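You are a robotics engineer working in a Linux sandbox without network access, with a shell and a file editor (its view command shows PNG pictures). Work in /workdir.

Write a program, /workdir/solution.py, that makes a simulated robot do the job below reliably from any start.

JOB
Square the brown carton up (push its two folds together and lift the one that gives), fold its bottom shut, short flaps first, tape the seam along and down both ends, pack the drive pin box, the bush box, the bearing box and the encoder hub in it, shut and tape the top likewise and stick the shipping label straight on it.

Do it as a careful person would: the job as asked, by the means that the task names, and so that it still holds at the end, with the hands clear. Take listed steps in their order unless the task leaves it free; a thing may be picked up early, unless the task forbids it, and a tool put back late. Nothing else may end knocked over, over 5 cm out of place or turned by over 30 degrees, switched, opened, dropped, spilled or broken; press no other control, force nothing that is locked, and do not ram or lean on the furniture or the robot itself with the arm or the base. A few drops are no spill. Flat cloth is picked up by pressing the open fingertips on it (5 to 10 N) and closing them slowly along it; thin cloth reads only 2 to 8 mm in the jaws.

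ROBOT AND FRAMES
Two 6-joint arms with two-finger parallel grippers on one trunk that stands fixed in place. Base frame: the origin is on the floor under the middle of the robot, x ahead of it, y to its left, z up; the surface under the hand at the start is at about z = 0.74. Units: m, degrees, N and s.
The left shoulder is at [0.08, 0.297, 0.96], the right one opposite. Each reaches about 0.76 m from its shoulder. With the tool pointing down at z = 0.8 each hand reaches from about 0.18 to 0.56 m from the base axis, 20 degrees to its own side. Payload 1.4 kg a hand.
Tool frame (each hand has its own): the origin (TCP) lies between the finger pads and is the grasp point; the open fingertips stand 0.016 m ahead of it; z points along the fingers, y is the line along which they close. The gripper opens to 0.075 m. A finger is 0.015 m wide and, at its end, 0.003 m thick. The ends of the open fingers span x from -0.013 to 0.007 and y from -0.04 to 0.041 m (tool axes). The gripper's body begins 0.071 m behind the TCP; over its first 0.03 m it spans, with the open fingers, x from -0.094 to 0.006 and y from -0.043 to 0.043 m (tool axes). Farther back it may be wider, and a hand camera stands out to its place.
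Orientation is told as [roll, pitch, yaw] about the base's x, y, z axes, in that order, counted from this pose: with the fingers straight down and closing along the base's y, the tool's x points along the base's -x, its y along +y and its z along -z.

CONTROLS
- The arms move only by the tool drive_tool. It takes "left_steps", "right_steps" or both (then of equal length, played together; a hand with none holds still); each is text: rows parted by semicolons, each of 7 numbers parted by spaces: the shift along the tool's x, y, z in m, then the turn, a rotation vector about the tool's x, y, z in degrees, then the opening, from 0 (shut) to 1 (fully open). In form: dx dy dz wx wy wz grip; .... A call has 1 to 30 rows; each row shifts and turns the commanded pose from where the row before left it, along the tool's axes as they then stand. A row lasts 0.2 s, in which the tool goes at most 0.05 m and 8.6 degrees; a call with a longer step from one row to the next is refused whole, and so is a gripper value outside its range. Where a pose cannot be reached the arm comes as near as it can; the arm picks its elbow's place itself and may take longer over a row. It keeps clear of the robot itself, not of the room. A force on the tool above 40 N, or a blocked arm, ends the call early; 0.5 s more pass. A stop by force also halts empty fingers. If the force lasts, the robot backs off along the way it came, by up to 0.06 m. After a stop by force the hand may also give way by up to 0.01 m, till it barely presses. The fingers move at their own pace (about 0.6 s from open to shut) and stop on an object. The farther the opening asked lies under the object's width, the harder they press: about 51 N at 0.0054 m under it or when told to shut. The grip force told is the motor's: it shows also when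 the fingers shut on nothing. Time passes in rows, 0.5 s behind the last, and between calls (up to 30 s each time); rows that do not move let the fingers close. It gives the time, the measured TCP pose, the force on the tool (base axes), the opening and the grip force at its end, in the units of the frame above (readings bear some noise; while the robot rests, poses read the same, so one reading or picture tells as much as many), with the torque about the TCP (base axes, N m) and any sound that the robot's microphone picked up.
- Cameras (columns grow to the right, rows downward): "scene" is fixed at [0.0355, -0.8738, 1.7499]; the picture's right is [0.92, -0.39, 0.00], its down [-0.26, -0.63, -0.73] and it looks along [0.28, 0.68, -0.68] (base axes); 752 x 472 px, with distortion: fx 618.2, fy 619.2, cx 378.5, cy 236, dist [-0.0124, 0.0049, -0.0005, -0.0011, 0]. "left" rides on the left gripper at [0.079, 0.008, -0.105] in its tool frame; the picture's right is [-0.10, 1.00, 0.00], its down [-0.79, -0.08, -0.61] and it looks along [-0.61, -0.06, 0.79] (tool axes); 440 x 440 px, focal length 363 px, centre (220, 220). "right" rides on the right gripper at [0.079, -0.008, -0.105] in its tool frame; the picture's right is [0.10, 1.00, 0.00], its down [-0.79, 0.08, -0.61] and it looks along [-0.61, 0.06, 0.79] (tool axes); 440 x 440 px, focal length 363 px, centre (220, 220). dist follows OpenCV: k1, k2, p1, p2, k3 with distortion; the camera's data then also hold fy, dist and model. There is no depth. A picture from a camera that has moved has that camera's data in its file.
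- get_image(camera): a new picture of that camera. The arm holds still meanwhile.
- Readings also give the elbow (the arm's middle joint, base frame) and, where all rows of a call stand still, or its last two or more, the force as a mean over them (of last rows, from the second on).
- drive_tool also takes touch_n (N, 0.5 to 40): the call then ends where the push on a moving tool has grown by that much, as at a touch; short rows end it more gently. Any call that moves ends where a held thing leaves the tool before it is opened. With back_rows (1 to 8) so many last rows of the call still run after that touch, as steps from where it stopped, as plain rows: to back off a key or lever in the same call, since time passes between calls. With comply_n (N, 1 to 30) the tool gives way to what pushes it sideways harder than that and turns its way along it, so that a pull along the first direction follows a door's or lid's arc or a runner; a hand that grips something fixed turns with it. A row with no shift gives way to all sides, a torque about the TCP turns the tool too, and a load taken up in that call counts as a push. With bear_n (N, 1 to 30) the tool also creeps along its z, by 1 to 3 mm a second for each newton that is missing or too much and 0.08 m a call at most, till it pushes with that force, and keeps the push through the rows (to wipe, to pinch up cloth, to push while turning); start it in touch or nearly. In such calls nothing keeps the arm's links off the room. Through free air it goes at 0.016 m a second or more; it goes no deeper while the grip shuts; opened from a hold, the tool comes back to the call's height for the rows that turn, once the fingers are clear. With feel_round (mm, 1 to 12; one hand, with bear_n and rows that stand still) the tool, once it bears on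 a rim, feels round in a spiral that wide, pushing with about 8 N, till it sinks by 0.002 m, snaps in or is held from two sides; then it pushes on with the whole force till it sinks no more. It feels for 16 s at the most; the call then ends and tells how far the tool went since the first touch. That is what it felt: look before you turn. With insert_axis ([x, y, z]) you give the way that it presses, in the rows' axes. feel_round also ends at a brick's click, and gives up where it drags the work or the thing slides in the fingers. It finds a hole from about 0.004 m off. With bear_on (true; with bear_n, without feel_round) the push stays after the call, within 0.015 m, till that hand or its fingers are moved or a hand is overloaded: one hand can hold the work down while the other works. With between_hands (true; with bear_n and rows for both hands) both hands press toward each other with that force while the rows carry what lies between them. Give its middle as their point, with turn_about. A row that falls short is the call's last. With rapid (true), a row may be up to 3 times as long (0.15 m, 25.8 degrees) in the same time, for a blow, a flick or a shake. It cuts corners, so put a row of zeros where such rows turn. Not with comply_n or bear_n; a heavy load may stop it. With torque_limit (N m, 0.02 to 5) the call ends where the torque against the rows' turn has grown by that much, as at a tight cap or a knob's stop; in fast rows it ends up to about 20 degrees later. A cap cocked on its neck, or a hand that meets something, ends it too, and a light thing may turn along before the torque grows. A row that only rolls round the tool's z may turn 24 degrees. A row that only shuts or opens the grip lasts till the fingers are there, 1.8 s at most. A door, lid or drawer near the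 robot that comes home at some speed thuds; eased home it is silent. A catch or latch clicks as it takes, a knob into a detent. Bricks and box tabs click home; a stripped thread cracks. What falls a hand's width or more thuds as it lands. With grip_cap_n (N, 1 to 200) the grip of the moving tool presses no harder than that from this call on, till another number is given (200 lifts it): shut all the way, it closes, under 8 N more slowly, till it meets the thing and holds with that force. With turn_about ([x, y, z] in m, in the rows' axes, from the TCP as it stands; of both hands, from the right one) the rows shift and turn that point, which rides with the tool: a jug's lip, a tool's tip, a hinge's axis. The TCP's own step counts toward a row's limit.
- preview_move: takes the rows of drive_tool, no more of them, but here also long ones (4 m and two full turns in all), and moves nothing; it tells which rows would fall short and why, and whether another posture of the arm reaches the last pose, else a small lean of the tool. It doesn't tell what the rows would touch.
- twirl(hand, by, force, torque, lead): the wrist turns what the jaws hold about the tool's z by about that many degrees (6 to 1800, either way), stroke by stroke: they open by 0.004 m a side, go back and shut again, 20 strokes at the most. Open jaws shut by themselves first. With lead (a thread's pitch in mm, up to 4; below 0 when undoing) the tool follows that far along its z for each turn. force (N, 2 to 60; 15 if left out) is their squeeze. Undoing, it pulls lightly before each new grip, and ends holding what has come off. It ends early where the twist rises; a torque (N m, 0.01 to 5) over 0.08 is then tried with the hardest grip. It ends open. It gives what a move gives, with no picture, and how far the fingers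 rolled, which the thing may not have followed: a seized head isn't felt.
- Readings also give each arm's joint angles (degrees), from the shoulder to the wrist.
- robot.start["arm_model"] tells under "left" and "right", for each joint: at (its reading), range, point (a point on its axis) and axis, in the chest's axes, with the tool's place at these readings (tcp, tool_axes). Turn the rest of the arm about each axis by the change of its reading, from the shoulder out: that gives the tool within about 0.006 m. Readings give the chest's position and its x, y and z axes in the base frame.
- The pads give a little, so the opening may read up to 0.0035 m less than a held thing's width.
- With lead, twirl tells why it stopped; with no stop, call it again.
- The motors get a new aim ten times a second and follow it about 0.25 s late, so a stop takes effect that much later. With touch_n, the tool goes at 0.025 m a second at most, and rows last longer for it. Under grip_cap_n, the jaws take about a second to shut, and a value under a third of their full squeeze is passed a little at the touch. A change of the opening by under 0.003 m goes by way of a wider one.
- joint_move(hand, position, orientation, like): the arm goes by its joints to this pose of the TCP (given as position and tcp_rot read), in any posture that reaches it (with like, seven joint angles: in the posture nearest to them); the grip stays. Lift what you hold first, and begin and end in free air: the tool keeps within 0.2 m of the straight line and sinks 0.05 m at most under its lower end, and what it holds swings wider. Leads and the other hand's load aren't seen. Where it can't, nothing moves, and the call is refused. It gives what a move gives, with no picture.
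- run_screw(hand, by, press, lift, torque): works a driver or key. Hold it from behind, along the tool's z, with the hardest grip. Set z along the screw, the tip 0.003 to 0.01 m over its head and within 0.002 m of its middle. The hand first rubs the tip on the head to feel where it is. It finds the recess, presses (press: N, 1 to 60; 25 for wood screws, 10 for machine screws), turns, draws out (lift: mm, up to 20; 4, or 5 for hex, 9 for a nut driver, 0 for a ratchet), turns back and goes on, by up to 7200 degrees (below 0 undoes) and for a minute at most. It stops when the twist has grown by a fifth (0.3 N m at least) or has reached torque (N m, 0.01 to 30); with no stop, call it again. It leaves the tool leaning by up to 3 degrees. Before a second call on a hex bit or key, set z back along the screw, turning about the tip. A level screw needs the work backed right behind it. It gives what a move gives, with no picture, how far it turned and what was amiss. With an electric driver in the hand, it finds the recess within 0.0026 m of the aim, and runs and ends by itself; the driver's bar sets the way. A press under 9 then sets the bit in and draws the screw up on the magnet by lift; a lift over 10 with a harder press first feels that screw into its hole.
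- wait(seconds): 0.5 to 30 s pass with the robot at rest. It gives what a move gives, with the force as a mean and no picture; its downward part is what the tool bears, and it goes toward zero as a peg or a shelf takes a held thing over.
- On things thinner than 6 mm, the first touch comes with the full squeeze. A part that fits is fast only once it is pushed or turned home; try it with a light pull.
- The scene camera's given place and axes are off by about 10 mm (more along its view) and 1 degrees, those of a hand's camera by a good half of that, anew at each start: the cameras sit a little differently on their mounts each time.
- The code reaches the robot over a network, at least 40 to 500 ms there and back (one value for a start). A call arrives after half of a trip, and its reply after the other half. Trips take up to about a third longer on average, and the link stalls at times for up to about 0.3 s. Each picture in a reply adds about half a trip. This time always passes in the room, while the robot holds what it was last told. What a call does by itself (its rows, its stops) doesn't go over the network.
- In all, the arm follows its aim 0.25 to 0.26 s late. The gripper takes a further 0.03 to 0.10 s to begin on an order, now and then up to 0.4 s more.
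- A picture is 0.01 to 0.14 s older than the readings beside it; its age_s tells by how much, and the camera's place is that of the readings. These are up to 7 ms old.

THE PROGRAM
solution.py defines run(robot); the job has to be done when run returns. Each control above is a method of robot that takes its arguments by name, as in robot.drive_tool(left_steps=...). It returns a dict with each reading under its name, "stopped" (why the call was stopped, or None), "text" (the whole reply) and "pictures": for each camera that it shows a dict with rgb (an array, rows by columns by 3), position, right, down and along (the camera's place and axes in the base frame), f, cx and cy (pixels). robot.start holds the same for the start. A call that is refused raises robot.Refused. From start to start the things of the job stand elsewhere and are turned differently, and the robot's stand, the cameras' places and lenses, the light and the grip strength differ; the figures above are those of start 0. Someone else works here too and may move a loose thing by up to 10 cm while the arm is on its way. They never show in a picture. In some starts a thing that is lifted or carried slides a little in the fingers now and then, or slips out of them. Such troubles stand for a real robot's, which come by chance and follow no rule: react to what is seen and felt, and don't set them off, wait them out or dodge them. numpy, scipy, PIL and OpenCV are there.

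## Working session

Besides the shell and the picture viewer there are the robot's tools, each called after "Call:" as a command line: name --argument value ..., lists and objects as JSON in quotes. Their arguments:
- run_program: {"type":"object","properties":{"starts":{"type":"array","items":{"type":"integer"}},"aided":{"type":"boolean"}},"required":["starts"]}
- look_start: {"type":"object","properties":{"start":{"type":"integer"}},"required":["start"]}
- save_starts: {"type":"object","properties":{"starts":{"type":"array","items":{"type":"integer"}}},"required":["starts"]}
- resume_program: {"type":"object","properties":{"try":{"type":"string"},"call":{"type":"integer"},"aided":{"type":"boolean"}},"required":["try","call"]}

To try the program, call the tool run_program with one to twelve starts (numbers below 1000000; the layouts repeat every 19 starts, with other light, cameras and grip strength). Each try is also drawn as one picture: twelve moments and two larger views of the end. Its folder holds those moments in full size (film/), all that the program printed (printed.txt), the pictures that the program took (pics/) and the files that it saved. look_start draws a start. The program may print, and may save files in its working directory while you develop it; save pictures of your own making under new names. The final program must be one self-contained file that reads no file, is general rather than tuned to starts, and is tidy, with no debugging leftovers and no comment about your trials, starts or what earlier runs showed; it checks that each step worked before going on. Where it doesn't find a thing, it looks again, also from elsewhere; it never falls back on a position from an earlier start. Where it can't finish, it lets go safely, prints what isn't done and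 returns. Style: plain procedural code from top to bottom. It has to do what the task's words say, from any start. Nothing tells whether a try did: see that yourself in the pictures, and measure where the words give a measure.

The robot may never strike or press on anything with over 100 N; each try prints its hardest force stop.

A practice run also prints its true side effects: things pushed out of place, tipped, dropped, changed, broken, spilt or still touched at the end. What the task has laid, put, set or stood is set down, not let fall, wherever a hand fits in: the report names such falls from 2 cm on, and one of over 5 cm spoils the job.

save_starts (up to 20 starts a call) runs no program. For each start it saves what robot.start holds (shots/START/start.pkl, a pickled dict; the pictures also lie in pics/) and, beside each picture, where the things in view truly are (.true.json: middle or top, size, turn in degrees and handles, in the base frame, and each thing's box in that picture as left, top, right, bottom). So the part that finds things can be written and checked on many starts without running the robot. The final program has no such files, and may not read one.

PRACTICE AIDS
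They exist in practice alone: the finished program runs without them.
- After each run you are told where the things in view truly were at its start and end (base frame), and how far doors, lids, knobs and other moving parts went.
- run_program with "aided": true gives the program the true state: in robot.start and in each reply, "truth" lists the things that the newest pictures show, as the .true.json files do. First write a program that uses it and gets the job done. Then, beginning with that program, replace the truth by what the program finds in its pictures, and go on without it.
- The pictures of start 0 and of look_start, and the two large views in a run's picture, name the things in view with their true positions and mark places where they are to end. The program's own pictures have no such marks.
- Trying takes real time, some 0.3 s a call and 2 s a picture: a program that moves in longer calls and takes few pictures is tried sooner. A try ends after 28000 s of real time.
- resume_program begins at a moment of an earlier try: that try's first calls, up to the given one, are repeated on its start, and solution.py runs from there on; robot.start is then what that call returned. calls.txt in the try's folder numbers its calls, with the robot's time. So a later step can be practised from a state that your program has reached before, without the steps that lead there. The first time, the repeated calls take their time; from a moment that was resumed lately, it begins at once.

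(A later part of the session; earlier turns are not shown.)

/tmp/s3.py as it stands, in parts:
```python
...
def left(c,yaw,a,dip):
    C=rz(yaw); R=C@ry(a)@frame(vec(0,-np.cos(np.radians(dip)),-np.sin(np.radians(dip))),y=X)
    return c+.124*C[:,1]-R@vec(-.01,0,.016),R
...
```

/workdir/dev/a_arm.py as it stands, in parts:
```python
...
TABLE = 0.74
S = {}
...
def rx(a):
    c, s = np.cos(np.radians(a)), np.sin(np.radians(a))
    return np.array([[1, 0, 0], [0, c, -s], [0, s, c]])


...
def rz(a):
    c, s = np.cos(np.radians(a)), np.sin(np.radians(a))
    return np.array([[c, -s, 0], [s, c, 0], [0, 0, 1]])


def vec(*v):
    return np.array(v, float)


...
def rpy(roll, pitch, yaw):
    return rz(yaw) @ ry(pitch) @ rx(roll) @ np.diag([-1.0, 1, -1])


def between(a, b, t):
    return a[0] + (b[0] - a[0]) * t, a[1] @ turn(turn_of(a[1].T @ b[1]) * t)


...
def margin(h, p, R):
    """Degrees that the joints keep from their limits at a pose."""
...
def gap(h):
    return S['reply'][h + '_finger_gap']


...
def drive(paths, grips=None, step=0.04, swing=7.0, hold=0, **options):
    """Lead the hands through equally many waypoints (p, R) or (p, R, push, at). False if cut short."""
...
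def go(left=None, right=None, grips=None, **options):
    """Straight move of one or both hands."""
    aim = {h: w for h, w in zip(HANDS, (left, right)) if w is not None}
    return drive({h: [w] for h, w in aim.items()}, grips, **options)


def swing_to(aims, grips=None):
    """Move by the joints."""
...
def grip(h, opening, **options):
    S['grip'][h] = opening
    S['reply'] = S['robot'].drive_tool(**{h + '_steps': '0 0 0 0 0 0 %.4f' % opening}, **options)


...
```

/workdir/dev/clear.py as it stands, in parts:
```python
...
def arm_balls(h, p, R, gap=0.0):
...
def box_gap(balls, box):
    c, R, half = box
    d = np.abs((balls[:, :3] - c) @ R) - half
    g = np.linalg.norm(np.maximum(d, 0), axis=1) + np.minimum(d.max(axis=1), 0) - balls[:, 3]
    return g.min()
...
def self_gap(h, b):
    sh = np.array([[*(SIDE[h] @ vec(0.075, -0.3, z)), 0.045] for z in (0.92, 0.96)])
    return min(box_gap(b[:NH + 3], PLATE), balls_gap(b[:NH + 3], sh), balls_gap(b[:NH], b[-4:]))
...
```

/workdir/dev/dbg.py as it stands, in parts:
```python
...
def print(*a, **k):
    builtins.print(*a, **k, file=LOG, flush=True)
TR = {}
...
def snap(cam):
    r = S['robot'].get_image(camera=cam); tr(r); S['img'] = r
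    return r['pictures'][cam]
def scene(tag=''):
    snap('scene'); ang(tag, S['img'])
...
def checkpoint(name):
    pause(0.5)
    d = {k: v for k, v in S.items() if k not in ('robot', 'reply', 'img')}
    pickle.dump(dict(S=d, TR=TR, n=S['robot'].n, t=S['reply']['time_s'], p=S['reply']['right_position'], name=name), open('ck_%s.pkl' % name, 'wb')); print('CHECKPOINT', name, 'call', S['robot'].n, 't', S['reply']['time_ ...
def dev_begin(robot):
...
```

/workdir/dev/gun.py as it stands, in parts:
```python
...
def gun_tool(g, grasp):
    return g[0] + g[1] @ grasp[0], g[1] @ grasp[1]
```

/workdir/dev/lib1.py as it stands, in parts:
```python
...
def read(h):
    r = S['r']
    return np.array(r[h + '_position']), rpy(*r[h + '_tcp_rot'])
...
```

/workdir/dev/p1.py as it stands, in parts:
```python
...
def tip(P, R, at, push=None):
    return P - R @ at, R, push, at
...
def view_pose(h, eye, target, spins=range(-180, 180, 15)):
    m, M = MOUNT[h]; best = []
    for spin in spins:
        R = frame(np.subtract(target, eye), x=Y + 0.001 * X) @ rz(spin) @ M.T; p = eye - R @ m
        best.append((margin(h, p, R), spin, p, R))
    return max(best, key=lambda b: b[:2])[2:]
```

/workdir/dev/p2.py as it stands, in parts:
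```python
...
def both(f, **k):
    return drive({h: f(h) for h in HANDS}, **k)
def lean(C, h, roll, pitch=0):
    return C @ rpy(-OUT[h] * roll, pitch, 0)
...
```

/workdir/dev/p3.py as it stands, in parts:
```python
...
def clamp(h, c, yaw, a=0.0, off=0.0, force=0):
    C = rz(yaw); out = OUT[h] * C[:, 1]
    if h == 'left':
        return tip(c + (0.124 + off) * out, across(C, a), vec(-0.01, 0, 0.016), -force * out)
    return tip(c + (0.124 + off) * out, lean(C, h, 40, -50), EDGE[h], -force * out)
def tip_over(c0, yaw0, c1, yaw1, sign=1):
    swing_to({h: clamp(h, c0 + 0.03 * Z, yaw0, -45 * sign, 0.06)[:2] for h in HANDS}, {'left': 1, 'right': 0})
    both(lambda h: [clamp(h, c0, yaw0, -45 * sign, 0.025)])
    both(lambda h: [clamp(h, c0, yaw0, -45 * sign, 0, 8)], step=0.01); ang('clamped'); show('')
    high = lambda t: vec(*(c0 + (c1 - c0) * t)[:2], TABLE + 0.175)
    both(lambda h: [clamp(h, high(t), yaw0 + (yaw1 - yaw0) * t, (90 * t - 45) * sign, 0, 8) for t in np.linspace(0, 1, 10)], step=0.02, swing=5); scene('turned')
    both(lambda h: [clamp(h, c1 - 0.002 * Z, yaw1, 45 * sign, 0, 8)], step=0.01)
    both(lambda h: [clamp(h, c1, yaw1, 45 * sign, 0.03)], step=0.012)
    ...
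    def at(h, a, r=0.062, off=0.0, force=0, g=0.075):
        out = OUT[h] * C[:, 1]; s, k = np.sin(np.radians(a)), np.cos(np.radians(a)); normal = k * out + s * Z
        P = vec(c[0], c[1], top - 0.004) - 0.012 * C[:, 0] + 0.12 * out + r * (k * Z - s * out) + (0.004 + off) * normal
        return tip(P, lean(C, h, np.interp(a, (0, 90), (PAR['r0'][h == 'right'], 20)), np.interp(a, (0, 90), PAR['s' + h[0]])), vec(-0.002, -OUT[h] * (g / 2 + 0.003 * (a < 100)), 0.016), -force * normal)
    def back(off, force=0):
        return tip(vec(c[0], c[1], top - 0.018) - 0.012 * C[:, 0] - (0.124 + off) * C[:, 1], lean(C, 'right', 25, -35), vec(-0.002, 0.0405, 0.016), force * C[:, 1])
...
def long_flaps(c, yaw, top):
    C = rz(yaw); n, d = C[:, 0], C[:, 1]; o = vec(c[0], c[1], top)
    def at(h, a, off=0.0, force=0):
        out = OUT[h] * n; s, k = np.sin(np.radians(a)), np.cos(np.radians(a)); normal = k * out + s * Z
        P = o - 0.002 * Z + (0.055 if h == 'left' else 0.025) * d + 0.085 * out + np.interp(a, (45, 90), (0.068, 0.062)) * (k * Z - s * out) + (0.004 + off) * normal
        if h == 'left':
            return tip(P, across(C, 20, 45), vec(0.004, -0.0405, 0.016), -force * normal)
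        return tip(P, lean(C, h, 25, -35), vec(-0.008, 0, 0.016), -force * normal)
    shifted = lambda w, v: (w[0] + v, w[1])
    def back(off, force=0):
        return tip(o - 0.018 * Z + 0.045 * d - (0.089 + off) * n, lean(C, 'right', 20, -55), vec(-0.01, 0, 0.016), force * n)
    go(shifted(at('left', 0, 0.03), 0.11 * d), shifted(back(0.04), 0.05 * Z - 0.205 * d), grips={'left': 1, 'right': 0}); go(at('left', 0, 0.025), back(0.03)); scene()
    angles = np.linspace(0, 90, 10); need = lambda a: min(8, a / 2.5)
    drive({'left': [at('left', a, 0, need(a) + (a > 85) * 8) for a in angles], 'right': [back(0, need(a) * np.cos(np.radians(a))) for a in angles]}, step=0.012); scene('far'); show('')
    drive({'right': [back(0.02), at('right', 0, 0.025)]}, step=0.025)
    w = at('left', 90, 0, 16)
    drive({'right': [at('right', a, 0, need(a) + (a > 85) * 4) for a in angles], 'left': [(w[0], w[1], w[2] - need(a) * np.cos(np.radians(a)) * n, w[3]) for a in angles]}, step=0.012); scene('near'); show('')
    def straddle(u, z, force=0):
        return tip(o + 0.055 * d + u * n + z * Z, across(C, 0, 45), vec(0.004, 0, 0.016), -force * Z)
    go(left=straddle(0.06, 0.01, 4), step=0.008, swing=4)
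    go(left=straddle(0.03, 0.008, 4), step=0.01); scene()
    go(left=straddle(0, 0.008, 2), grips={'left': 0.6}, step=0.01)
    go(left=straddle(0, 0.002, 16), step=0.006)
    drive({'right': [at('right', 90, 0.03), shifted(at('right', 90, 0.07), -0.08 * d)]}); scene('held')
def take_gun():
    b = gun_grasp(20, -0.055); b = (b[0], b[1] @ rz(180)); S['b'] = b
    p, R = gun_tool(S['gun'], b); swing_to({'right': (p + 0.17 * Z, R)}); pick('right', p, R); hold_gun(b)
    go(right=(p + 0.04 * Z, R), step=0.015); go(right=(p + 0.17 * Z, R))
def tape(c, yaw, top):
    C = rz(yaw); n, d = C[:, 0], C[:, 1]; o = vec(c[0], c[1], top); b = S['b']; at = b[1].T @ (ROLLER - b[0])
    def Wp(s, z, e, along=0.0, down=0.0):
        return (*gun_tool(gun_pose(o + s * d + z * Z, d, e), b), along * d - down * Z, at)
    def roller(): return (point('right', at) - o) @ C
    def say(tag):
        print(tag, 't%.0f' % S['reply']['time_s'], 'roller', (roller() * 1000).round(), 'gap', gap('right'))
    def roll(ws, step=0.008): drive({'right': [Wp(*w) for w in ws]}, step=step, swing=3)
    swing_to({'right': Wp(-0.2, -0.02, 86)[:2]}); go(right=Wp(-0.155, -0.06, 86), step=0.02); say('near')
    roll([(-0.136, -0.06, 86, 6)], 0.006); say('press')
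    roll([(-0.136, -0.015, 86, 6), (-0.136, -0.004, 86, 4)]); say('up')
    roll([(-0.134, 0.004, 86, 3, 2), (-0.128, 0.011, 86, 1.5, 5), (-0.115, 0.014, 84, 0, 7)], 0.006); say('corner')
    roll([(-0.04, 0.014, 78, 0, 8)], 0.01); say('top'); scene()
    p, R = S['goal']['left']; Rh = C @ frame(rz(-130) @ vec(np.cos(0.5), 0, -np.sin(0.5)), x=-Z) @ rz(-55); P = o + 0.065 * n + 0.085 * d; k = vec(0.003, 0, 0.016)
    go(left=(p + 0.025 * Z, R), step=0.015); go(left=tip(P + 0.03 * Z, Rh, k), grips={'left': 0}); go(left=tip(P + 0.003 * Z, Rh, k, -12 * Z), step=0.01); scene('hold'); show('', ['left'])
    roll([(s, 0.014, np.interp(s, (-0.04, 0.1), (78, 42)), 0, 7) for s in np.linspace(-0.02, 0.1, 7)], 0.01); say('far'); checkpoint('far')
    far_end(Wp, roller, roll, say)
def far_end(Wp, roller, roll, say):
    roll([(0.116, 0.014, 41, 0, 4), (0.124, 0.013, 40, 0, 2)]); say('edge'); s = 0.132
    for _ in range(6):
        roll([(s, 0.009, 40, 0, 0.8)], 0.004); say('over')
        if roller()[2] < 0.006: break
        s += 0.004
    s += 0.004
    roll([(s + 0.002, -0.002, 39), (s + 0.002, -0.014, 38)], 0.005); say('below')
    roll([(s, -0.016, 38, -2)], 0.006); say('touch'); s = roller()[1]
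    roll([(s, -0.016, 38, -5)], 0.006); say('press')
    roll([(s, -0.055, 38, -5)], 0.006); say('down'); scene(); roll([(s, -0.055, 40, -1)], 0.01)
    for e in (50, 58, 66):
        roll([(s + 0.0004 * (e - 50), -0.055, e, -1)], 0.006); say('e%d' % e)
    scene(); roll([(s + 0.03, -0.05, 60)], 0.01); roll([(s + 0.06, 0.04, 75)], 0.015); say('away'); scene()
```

View /workdir/v/a.png

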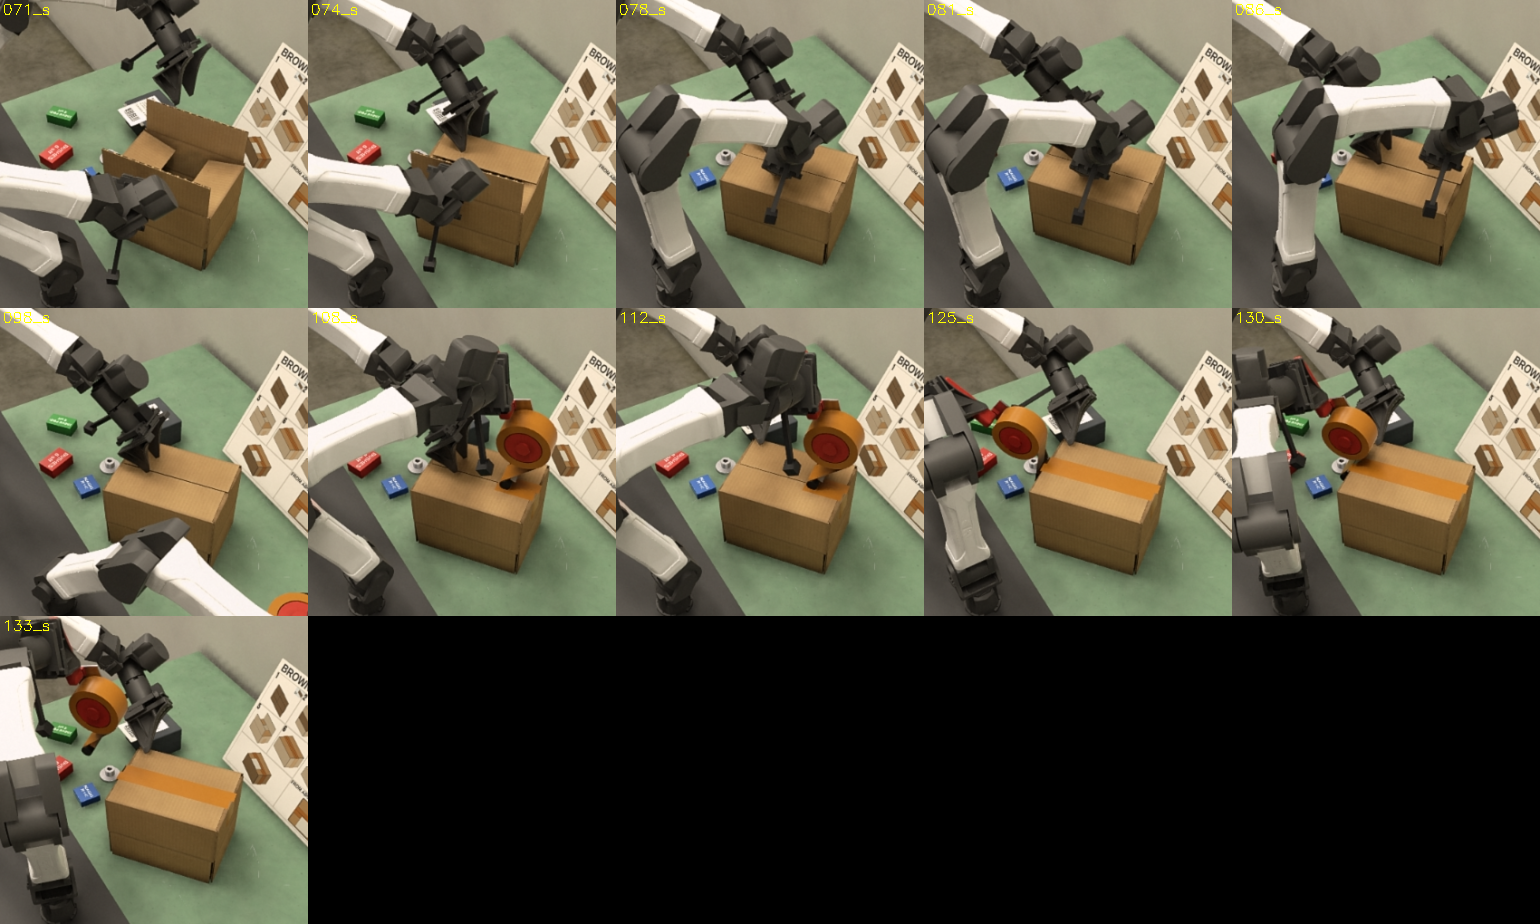

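```bash
cd /workdir
python3 - <<'E'
s=open('dev/p3.py').read()
s=s.replace("""        return tip(o - 0.018 * Z + 0.045 * d - (0.089 + off) * n, lean(C, 'right', 20, -55), vec(-0.01, 0, 0.016), force * n)""","""        return tip(o - 0.022 * Z + 0.055 * d - (0.089 + off) * n, C @ rx(12) @ rpy(0, -55, 0), vec(-0.01, 0, 0.016), force * n)""")
s=s.replace("0.05 * Z - 0.205 * d), grips={'left': 1, 'right': 0})","0.05 * Z - 0.24 * d), grips={'left': 1, 'right': 1})")
s=s.replace("drive({'right': [back(0.02), at('right', 0, 0.025)]}, step=0.025)","go(right=back(0.02)); go(right=at('right', 0, 0.025), grips={'right': 0}, step=0.025)")
s=s.replace("""    roll([(-0.136, -0.015, 86, 6), (-0.136, -0.004, 86, 4)]); say('up')
    roll([(-0.134, 0.004, 86, 3, 2), (-0.128, 0.011, 86, 1.5, 5), (-0.115, 0.014, 84, 0, 7)], 0.006); say('corner')""","""    roll([(-0.136, -0.012, 86, 6), (-0.136, 0.0, 86, 4)]); say('up')
    roll([(-0.133, 0.010, 86, 2), (-0.122, 0.015, 86, 0.5, 1)], 0.005); say('corner')
    roll([(-0.116, 0.014, 85, 0, 5), (-0.105, 0.014, 84, 0, 7)], 0.005); say('on')""")
s=s.replace("say('far'); checkpoint('far')","say('far')")
i=s.index("    roll([(s, -0.055, 38, -5)]")
s=s[:i]+"""    roll([(s, -0.06, 38, -5)], 0.006); say('down')
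    roll([(s + 0.005, -0.06, 40), (s + 0.03, -0.05, 55)], 0.01); roll([(s + 0.055, 0.045, 75)], 0.015); say('away')
    p, R = S['goal']['left']; go(left=(p + 0.03 * Z, R), step=0.015); swing_to({'left': HOME['left']}, {'left': 1})
    roll([(0, 0.06, 86), (-0.2, 0.04, 86)], 0.04)
HOME = {'left': (vec(0.3, 0.3, 0.98), rpy(0, -10, 0)), 'right': (vec(0.3, -0.5, 0.98), rpy(0, -10, -20))}
def put_gun(g):
    p, R = gun_tool(g, S['b']); swing_to({'right': (p + 0.17 * Z, R)}); go(right=(p + 0.03 * Z, R)); go(right=(p + 0.004 * Z, R), step=0.01)
    S['load']['right'] = (0, Z); go(right=(p, R)); grip('right', 1); go(right=(p + 0.15 * Z, R)); S['gun'] = g
SIZES = {'drive pin box': (0.075, 0.042, 0.03), 'bush box': (0.075, 0.05, 0.03), 'bearing box': (0.052, 0.052, 0.02), 'encoder hub': (0.054, 0.054, 0.026)}
PLACES = {'drive pin box': (-0.032, 0), 'bush box': (0.030, 0), 'bearing box': (0.030, 0.03), 'encoder hub': (-0.032, 0.03)}
def part_tool(name, xy, yaw, z=TABLE):
    R = rpy(0, 0, yaw); return vec(xy[0], xy[1], z + (0.028 if name == 'encoder hub' else 0.021)) + 0.004 * R[:, 0], R
def plan_grasp(h, name, xy, yaw, obstacles):
    best = (-1, None)
    for a in np.arange(0, 360, {'bearing box': 90, 'encoder hub': 15}.get(name, 180)):
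        p, R = part_tool(name, xy, yaw + a); m = min(margin(h, p, R), margin(h, p + 0.1 * Z, R))
        if m > 0:
            B = arm_balls(h, p, R, 0.075); score = min(m / 15, self_gap(h, B) / 0.02, *[box_gap(B, o) / 0.01 for o in obstacles]) ; score = min(score, 1) + m / 1000
            if score > best[0]: best = (score, yaw + a)
    return best
def carry_up(h, name, p, R, z):
    swing_to({h: (p + 0.1 * Z, R)}, {h: 1.0}); go(**{h: (p + 0.03 * Z, R)}); go(**{h: (p, R)}, step=0.01); grip(h, 0); print('grasp', name, h, gap(h))
    S['load'][h] = (1.5, 0 * Z); go(**{h: (p + 0.03 * Z, R)}, step=0.015)
def release(h, p, R):
    go(**{h: (p + 0.012 * Z, R)}, step=0.03); go(**{h: (p + 0.002 * Z, R)}, step=0.005); S['load'][h] = (0, Z)
    grip(h, min(1, (gap(h) + 0.009) / 0.075)); go(**{h: (p + 0.04 * Z, R)}, step=0.015)
def pack(name, c, yaw, left):
    C = rz(yaw); scene(); t = TR[name]; xy, a = vec(*t['centre'][:2]), t['yaw']
    obstacles = [(vec(c[0], c[1], TABLE + 0.094), C, vec(0.089, 0.124, 0.094))] + [(np.array(TR[n]['centre']), rz(TR[n]['yaw']), np.array(TR[n]['size']) / 2) for n in left + ['label feeder', 'shipping label'] if n != name and n in TR]
    score, g = plan_grasp('right', name, xy, a, obstacles); print(name, xy, a, score, g)
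    if score < 0.6:
        score, g = plan_grasp('left', name, xy, a, obstacles); p, R = part_tool(name, xy, g)
        spots = [(min(plan_grasp('right', name, (x, y), b, obstacles)[0], margin('left', *part_tool(name, (x, y), b)) / 15, min(box_gap(arm_balls('left', *part_tool(name, (x, y), b), 0.075), o) for o in obstacles) / 0.012, min(box_gap(np.array([[x, y, TABLE + 0.015, 0.047]]), o) for o in obstacles) / 0.012), x, y, b) for x in (0.25, 0.28, 0.31, 0.34) for y in (0.0, 0.03, 0.06) for b in (-60, -30, 0, 30)]
        score, x, y, a = max(spots); xy = vec(x, y); print('relay', score, xy, a)
        swing_to({'right': HOME['right']}); carry_up('left', name, p, R, 0); go(left=(p + 0.06 * Z, R))
        p, R = part_tool(name, xy, a); swing_to({'left': (p + 0.06 * Z, R)}); release('left', p, R); go(left=(p + 0.1 * Z, R)); swing_to({'left': HOME['left']})
        TR[name] = dict(TR[name], centre=[x, y, t['centre'][2]], yaw=a); scene(); t = TR[name]; xy, a = vec(*t['centre'][:2]), t['yaw']
        score, g = plan_grasp('right', name, xy, a, obstacles)
    p, R = part_tool(name, xy, g); u, z = PLACES[name]
    q, Q = part_tool(name, c[:2] + u * C[:2, 0], yaw - 90, TABLE + 0.006 + z); high = lambda p, R: (vec(p[0], p[1], 0.975), R)
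    over = (vec(*(0.7 * p + 0.3 * q)[:2], 0.975), R)
    swing_to({'right': over}); carry_up('right', name, p, R, 0); go(right=(p + 0.1 * Z, R)); drive({'right': [between((p + 0.1 * Z, R), high(p, R), 0.7), over]}); swing_to({'right': high(q, Q)})
    release('right', q, Q); go(right=high(q, Q)); scene(); print(name, (np.array(TR[name]['centre']) - vec(c[0], c[1], TABLE)) @ C, TR[name]['yaw'], TR[name]['tilt']); TR.pop(name) if 'runs_dry' in os.getcwd() else snap('right')
"""
s=s.replace("-45 * sign","-50 * sign").replace("(90 * t - 45) * sign","(90 * t - 50) * sign").replace("yaw1, 45 * sign","yaw1, 40 * sign")
open('dev/p3.py','w').write(s)
E
cat > dev/f9.py <<'E'
def run(robot):
    ck = dev_begin(robot); top = TABLE + 0.188; S['obst'] = {}; dry = 'runs_dry' in os.getcwd()
    spot, Y1 = vec(0.39, -0.19, 0), 31
    get = (lambda: (spot, Y1)) if dry else true_pose
    flat = lambda c, z: vec(c[0], c[1], TABLE + z)
    if ck == 'short':
        c, yaw = get(); print(c, yaw); long_flaps(c, yaw, top); take_gun(); ck = 'gun'; checkpoint('gun')
    if ck == 'gun':
        c, yaw = get(); print(c, yaw); tape(c, yaw, top); put_gun(S['gun']); swing_to({'right': HOME['right']}); ck = 'taped'; checkpoint(ck)
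    if ck == 'taped':
        c, yaw = get(); print(c, yaw); swing_to({'left': view_pose('left', vec(0.25, 0.12, 1.0), vec(0.33, -0.1, 0.88))}); snap('left'); swing_to({'left': HOME['left']})
        tip_over(flat(c, 0.123), yaw, flat(spot, 0.089), Y1); scene()
        tip_over(flat(spot, 0.089), Y1, flat(spot, 0.068), Y1); scene()
        both(lambda h: [clamp(h, flat(spot, 0.2), Y1, 20, 0.05)]); swing_to(HOME); ck = 'upright'; checkpoint(ck)
    if ck == 'upright':
        c, yaw = get(); print(c, yaw); left = list(SIZES)
        for name in list(left):
            pack(name, c, yaw, left); left.remove(name)
        swing_to(HOME); ck = 'packed'; checkpoint(ck)
E
./mk.sh dev/a_arm.py dev/dbg.py dev/clear.py dev/gun.py dev/p1.py dev/p2.py dev/p3.py dev/f9.py; time ./D 16 runs/034_start16/ck_short.pkl; grep -E "relay|box \[|hub \[" runs_dry/x/log.txt
```

```text
dry ok t=345
HIT call 2 {'right self': -22}
HIT call 4 {'right self': -4}
HIT call 6 {'right self': -17}
HIT call 11 {'arms': 0}
HIT call 13 {'arms': -1}
HIT call 14 {'arms': -1}
MARGIN right [ 0.483 -0.363  0.898] [-25.008  55.069  58.677  90.377  32.829 -87.36 ]
HIT call 74 {'left self': -4}
MARGIN right [ 0.478 -0.355  0.945] [-24.224  50.906  55.419  96.678  32.515 -86.028]
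MARGIN right [ 0.467 -0.366  0.947] [-25.24   48.148  58.062  94.745  36.2   -81.583]
HIT call 167 {'right encoder hub': -3}
MARGIN right [0.363 0.078 0.943] [ 56.651  53.752  36.     91.177  88.17  -93.36 ]

drive pin box [0.316 0.285] 128.0 -1 None
relay -1.274590108078924 [0.34 0.  ] 30
drive pin box [0.055 0.189 0.015] 30 0
bush box [0.241 0.154] -159.0 0.1987699880979957 21.0
relay -1.274590108078924 [0.34 0.  ] 30
bush box [0.055 0.189 0.015] 30 0
bearing box [0.274 0.041] -92.0 1.0295298363840246 -2.0
bearing box [0.02  0.258 0.01 ] -92.0 0
encoder hub [0.36 0.08] -90.0 1.0177255776297054 150.0
encoder hub [0.113 0.247 0.013] -90.0 0
real	0m4.364s
user	0m4.011s
sys	0m0.231s
```

```bash
cd /workdir && ls && wc -l dev/*.py && cat dev/a_arm.py
```

```text
D
L
M
dev
dry.py
kin.py
mk.sh
mont.py
pics
rect.py
runs
runs_dry
shots
solution.py
start0
v
   296 dev/a_arm.py
    84 dev/cal.py
    56 dev/cal2.py
     7 dev/cam.py
    63 dev/clear.py
    55 dev/col.py
    63 dev/dbg.py
    19 dev/e1.py
    18 dev/e2.py
    21 dev/e3.py
    24 dev/e4.py
    32 dev/e5.py
     8 dev/e6.py
    25 dev/e7.py
    34 dev/e8.py
    30 dev/e9.py
    46 dev/f1.py
    19 dev/f2.py
    28 dev/f3.py
     7 dev/f4.py
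    22 dev/f5.py
    26 dev/f6.py
    18 dev/f7.py
    15 dev/f8.py
    19 dev/f9.py
     9 dev/gun.py
    13 dev/id.py
    27 dev/id2.py
     7 dev/id3.py
    20 dev/id4.py
    40 dev/id5.py
    53 dev/id6.py
    12 dev/id7.py
    49 dev/kin.py
    59 dev/lib0.py
    76 dev/lib1.py
     6 dev/off.py
    21 dev/p1.py
    91 dev/p2.py
   136 dev/p3.py
    83 dev/p3x.py
     9 dev/plot.py
    12 dev/rect.py
    18 dev/s1.py
    26 dev/scan.py
    12 dev/t.py
    17 dev/v3.py
    15 dev/view.py
  1846 total
import numpy as np
import cv2
from scipy.spatial.transform import Rotation

HANDS = ('left', 'right')
X, Y, Z = np.eye(3)
TABLE = 0.74
S = {}


class Failed(Exception):
    pass


# ---------------------------------------------------------------- geometry

def rx(a):
    c, s = np.cos(np.radians(a)), np.sin(np.radians(a))
    return np.array([[1, 0, 0], [0, c, -s], [0, s, c]])


def ry(a):
    c, s = np.cos(np.radians(a)), np.sin(np.radians(a))
    return np.array([[c, 0, s], [0, 1, 0], [-s, 0, c]])


def rz(a):
    c, s = np.cos(np.radians(a)), np.sin(np.radians(a))
    return np.array([[c, -s, 0], [s, c, 0], [0, 0, 1]])


def vec(*v):
    return np.array(v, float)


def norm(v):
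    return float(np.linalg.norm(v))


def unit(v):
    return np.asarray(v, float) / norm(v)


def cross(a, b):
    return np.array([a[1] * b[2] - a[2] * b[1], a[2] * b[0] - a[0] * b[2], a[0] * b[1] - a[1] * b[0]])


def wrap(a, period=360):
    return (a + period / 2) % period - period / 2


def turn(v):
    """Rotation matrix of a rotation vector in degrees."""
    return cv2.Rodrigues(np.radians(np.asarray(v, float)))[0]


def turn_of(R):
    return Rotation.from_matrix(R).as_rotvec(degrees=True)


def frame(z, x=None, y=None):
    z = unit(z)
    if x is None:
        x = cross(y, z)
    x = unit(x - z * np.dot(x, z))
    return np.column_stack([x, cross(z, x), z])


def rpy(roll, pitch, yaw):
    return rz(yaw) @ ry(pitch) @ rx(roll) @ np.diag([-1.0, 1, -1])


def between(a, b, t):
    return a[0] + (b[0] - a[0]) * t, a[1] @ turn(turn_of(a[1].T @ b[1]) * t)


# ---------------------------------------------------------------- arm model
# The left arm is worked out as the mirror image of the right one.

LIMITS = np.array([[-148, 173], [-88, 118], [25, 175], [-88, 88], [2, 178], [-118, 118]], float)
SIDE = {'left': np.diag([1.0, -1, 1]), 'right': np.eye(3)}
ROOT = vec(0.06, -0.3, 0.96)
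FLANGE = np.array([[0, 0, 1.0], [0, 1, 0], [-1, 0, 0]])
# Calibration of the arms: zero errors of the joints, shift and tilt of each arm's foot.
ZERO = {'left': vec(-0.29, 0.25, -0.23, 1.69, -0.45, 0.4), 'right': vec(-0.11, 1.49, 0.31, 1.5, -0.07, -1.04)}
FOOT = {'left': (vec(0.0070, 0.0003, -0.0017), rx(-0.15) @ ry(-0.70)),
        'right': (vec(0.0087, 0.0014, -0.0016), rx(-0.23) @ ry(-2.04))}
FLEX = vec(0, 0.03, 0.02, 0.43, 0.58, 0.61)     # degrees per N m, beyond the motors
PLAY = vec(0, 0.09, 0, 0.12, 0.13, 0.18)        # degrees
SOFT = vec(0.1, 0.1, 0.2, 4.6, 5.7, 5.7)        # degrees per N m, of the servos


def chain(q):
    """Tool pose, and origins and axes of the joints, of the right arm."""
    R1 = rz(q[0])
    p2 = ROOT + 0.02 * R1[:, 0]
    p3 = p2 + R1 @ ry(q[1])[:, 2] * 0.264
    p4 = p3 + R1 @ ry(q[1] + q[2] - 90) @ vec(0.245, 0, 0.06)
    R4 = R1 @ ry(q[1] + q[2] + q[3] - 90)
    p5 = p4 + 0.074 * R4[:, 0]
    R6 = R4 @ rz(90 - q[4]) @ rx(q[5])
    origins = np.array([ROOT, p2, p3, p4, p5, p5])
    axes = np.array([Z, R1[:, 1], R1[:, 1], R1[:, 1], -R4[:, 2], R6[:, 0]])
    return p5 + R6 @ vec(0.1663, 0, -0.044), R6 @ FLANGE, origins, axes


def solve(p, R):
    """Joint angles of the right arm for a tool pose, or None."""
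    w = p - R @ vec(0.044, 0, 0.1663) - ROOT
    q1 = np.degrees(np.arctan2(w[1], w[0]))
    Q = rz(-q1) @ R @ FLANGE.T
    swing = np.degrees(np.arcsin(np.clip(Q[1, 0], -1, 1)))
    pitch = np.arctan2(-Q[2, 0], Q[0, 0])
    rest = rz(-swing) @ ry(-np.degrees(pitch)) @ Q
    r, z = np.hypot(w[0], w[1]) - 0.02 - 0.074 * np.cos(pitch), w[2] + 0.074 * np.sin(pitch)
    upper, fore = 0.264, np.hypot(0.245, 0.06)
    c = (r * r + z * z - upper ** 2 - fore ** 2) / (2 * upper * fore)
    if abs(c) > 1:
        return None
    bend = np.arccos(c)
    q2 = np.degrees(np.arctan2(r, z) - np.arctan2(fore * np.sin(bend), upper + fore * c))
    q3 = np.degrees(bend + np.arctan2(0.06, 0.245))
    return vec(q1, q2, q3, np.degrees(pitch) - q2 - q3 + 90, 90 - swing,
               np.degrees(np.arctan2(rest[2, 1], rest[1, 1])))


def mirror(h, p, R):
    return SIDE[h] @ p, SIDE[h] @ R @ SIDE[h]


def fk(h, q):
    """True tool pose for true joint angles."""
    p, R = chain(q)[:2]
    shift, tilt = FOOT[h]
    return mirror(h, ROOT + shift + tilt @ (p - ROOT), tilt @ R)


def ik(h, p, R):
    p, R = mirror(h, p, R)
    shift, tilt = FOOT[h]
    return solve(ROOT + tilt.T @ (p - ROOT - shift), tilt.T @ R)


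def margin(h, p, R):
    """Degrees that the joints keep from their limits at a pose."""
    q = ik(h, p, R)
    if q is None:
        return -99.0
    q = q - ZERO[h]
    return min((q - LIMITS[:, 0]).min(), (LIMITS[:, 1] - q).min())


def torques(h, q, force=None, at=None):
    """Joint torques from the arm's own weight, and from its load and an outer force at a tool point."""
    p, R, origins, axes = chain(q)

    def of(F, P):
        return (np.cross(P - origins, F) * axes).sum(1)

    masses = ((1.24, origins[1:3].mean(0), 2), (0.85, origins[2:4].mean(0), 3),
              (0.46, origins[4] - 0.055 * axes[4], 4), (0.35, origins[4], 5), (0.6, p + R @ vec(-0.04, 0, -0.1), 6))
    own = sum(of(-9.81 * m * Z, c) * (np.arange(6) < n) for m, c, n in masses)
    weight, centre = S['load'][h]
    load = of(-weight * Z, p + R @ SIDE[h] @ centre)
    return own, load, 0 * load if force is None else of(SIDE[h] @ force, p + R @ SIDE[h] @ at)


def slack(h, torque):
    return ZERO[h] + FLEX * torque + PLAY * np.tanh(torque / 0.05)


def reading(h):
    return np.array(S['reply'][h + '_position'], float), rpy(*S['reply'][h + '_tcp_rot'])


def joints(h):
    q = solve(*mirror(h, *reading(h)))
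    told = np.array(S['reply'][h + '_joint angles'])[[0, 1, 3, 4, 5, 6]]
    return told if q is None or np.abs(q - told).max() > 3 else q


def pose(h):
    """Where the tool truly is."""
    q = joints(h)
    own, load, _ = torques(h, q)
    sent = solve(*mirror(h, *S['sent'][h]))
    if sent is not None:
        give = (q - sent)[3:]
        bent = np.sign(give) * np.maximum(np.abs(give) - 0.5, 0) / SOFT[3:]
        load[3:] = np.where(np.abs(bent - load[3:]) < 0.2, load[3:], bent)
    return fk(h, q + slack(h, own + load))


def point(h, at):
    p, R = pose(h)
    return p + R @ at


def order(h, p, R, push=None, at=None):
    """The command that brings the tool truly to a pose while its point 'at' pushes with a force."""
    q = ik(h, p, R)
    if q is None:
        raise Failed('a pose is out of reach of the %s arm' % h)
    own, load, outer = torques(h, q, None if push is None else -push, at)
    return mirror(h, *chain(q - slack(h, own + load + outer) - SOFT * (load + outer))[:2])


# ---------------------------------------------------------------- moving

def begin(robot):
    S.update(robot=robot, reply=robot.start, load={h: (0.0, 0 * Z) for h in HANDS})
    S['sent'] = {h: reading(h) for h in HANDS}
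    S['goal'] = {h: pose(h) for h in HANDS}
    S['grip'] = {h: min(1.0, gap(h) / 0.075) for h in HANDS}


def gap(h):
    return S['reply'][h + '_finger_gap']


def resync(h):
    """After a stop, give the arm an absolute command again: the pose where it stands."""
    S['sent'][h] = reading(h)
    S['goal'][h] = pose(h)
    r = S['reply']
    try:
        S['reply'] = S['robot'].joint_move(hand=h, position=list(r[h + '_position']), like=list(r[h + '_joint angles']),
                                           orientation=list(r[h + '_tcp_rot']))
    except S['robot'].Refused as e:
        print('refused', e)


def drive(paths, grips=None, step=0.04, swing=7.0, hold=0, **options):
    """Lead the hands through equally many waypoints (p, R) or (p, R, push, at). False if cut short."""
    grips = {h: (grips or {}).get(h, S['grip'][h]) for h in paths}
    last = {h: S['sent'][h] for h in paths}
    rows = {h: [] for h in paths}
    for points in zip(*paths.values()):
        aim = {h: order(h, *w) for h, w in zip(paths, points)}
        n = int(max(max(norm(aim[h][0] - last[h][0]) / step, norm(turn_of(last[h][1].T @ aim[h][1])) / swing)
                    for h in paths)) + 1
        for h in paths:
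            rows[h] += [between(last[h], aim[h], (i + 1) / n) for i in range(n)]
        last = aim
    for h in paths:
        rows[h] += [last[h]] * hold
    for first in range(0, len(rows[h]), 30):
        text = {}
        for h in paths:
            lines = []
            for p, R in rows[h][first:first + 30]:
                p0, R0 = S['sent'][h]
                lines.append('%.6f %.6f %.6f %.4f %.4f %.4f %.4f' % (*(R0.T @ (p - p0)), *turn_of(R0.T @ R), grips[h]))
                S['sent'][h] = p, R
            text[h + '_steps'] = '; '.join(lines)
            S['grip'][h] = grips[h]
        S['reply'] = S['robot'].drive_tool(**text, **options)
        if S['reply']['stopped'] or 'short' in S['reply']['text']:
            print('CUT', S['reply']['stopped'], [l for l in S['reply']['text'].split('\n') if 'short' in l])
            for h in HANDS if S['reply']['stopped'] else paths:
                resync(h)
            return False
    for h in paths:
        S['goal'][h] = paths[h][-1][:2]
    return True


def line(a, b, step=0.04, swing=10):
    n = int(max(norm(b[0] - a[0]) / step, norm(turn_of(a[1].T @ b[1])) / swing)) + 1
    return [between(a, b, (i + 1) / n) for i in range(n)]


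def go(left=None, right=None, grips=None, **options):
    """Straight move of one or both hands."""
    aim = {h: w for h, w in zip(HANDS, (left, right)) if w is not None}
    return drive({h: [w] for h, w in aim.items()}, grips, **options)


def swing_to(aims, grips=None):
    """Move by the joints."""
    start = {h: ik(h, *S['goal'][h]) for h in aims}
    end = {h: ik(h, *aims[h]) for h in aims}
    if any(q is None for q in (*start.values(), *end.values())):
        raise Failed('a pose is out of reach')
    n = int(max(np.abs(end[h] - start[h]).max() for h in aims) / 5) + 1
    return drive({h: [fk(h, start[h] + (end[h] - start[h]) * (i + 1) / n) for i in range(n)] for h in aims},
                 grips, step=0.049, swing=8.5)


def grip(h, opening, **options):
    S['grip'][h] = opening
    S['reply'] = S['robot'].drive_tool(**{h + '_steps': '0 0 0 0 0 0 %.4f' % opening}, **options)


def pause(seconds=0.5):
    S['reply'] = S['robot'].wait(seconds=seconds)
```

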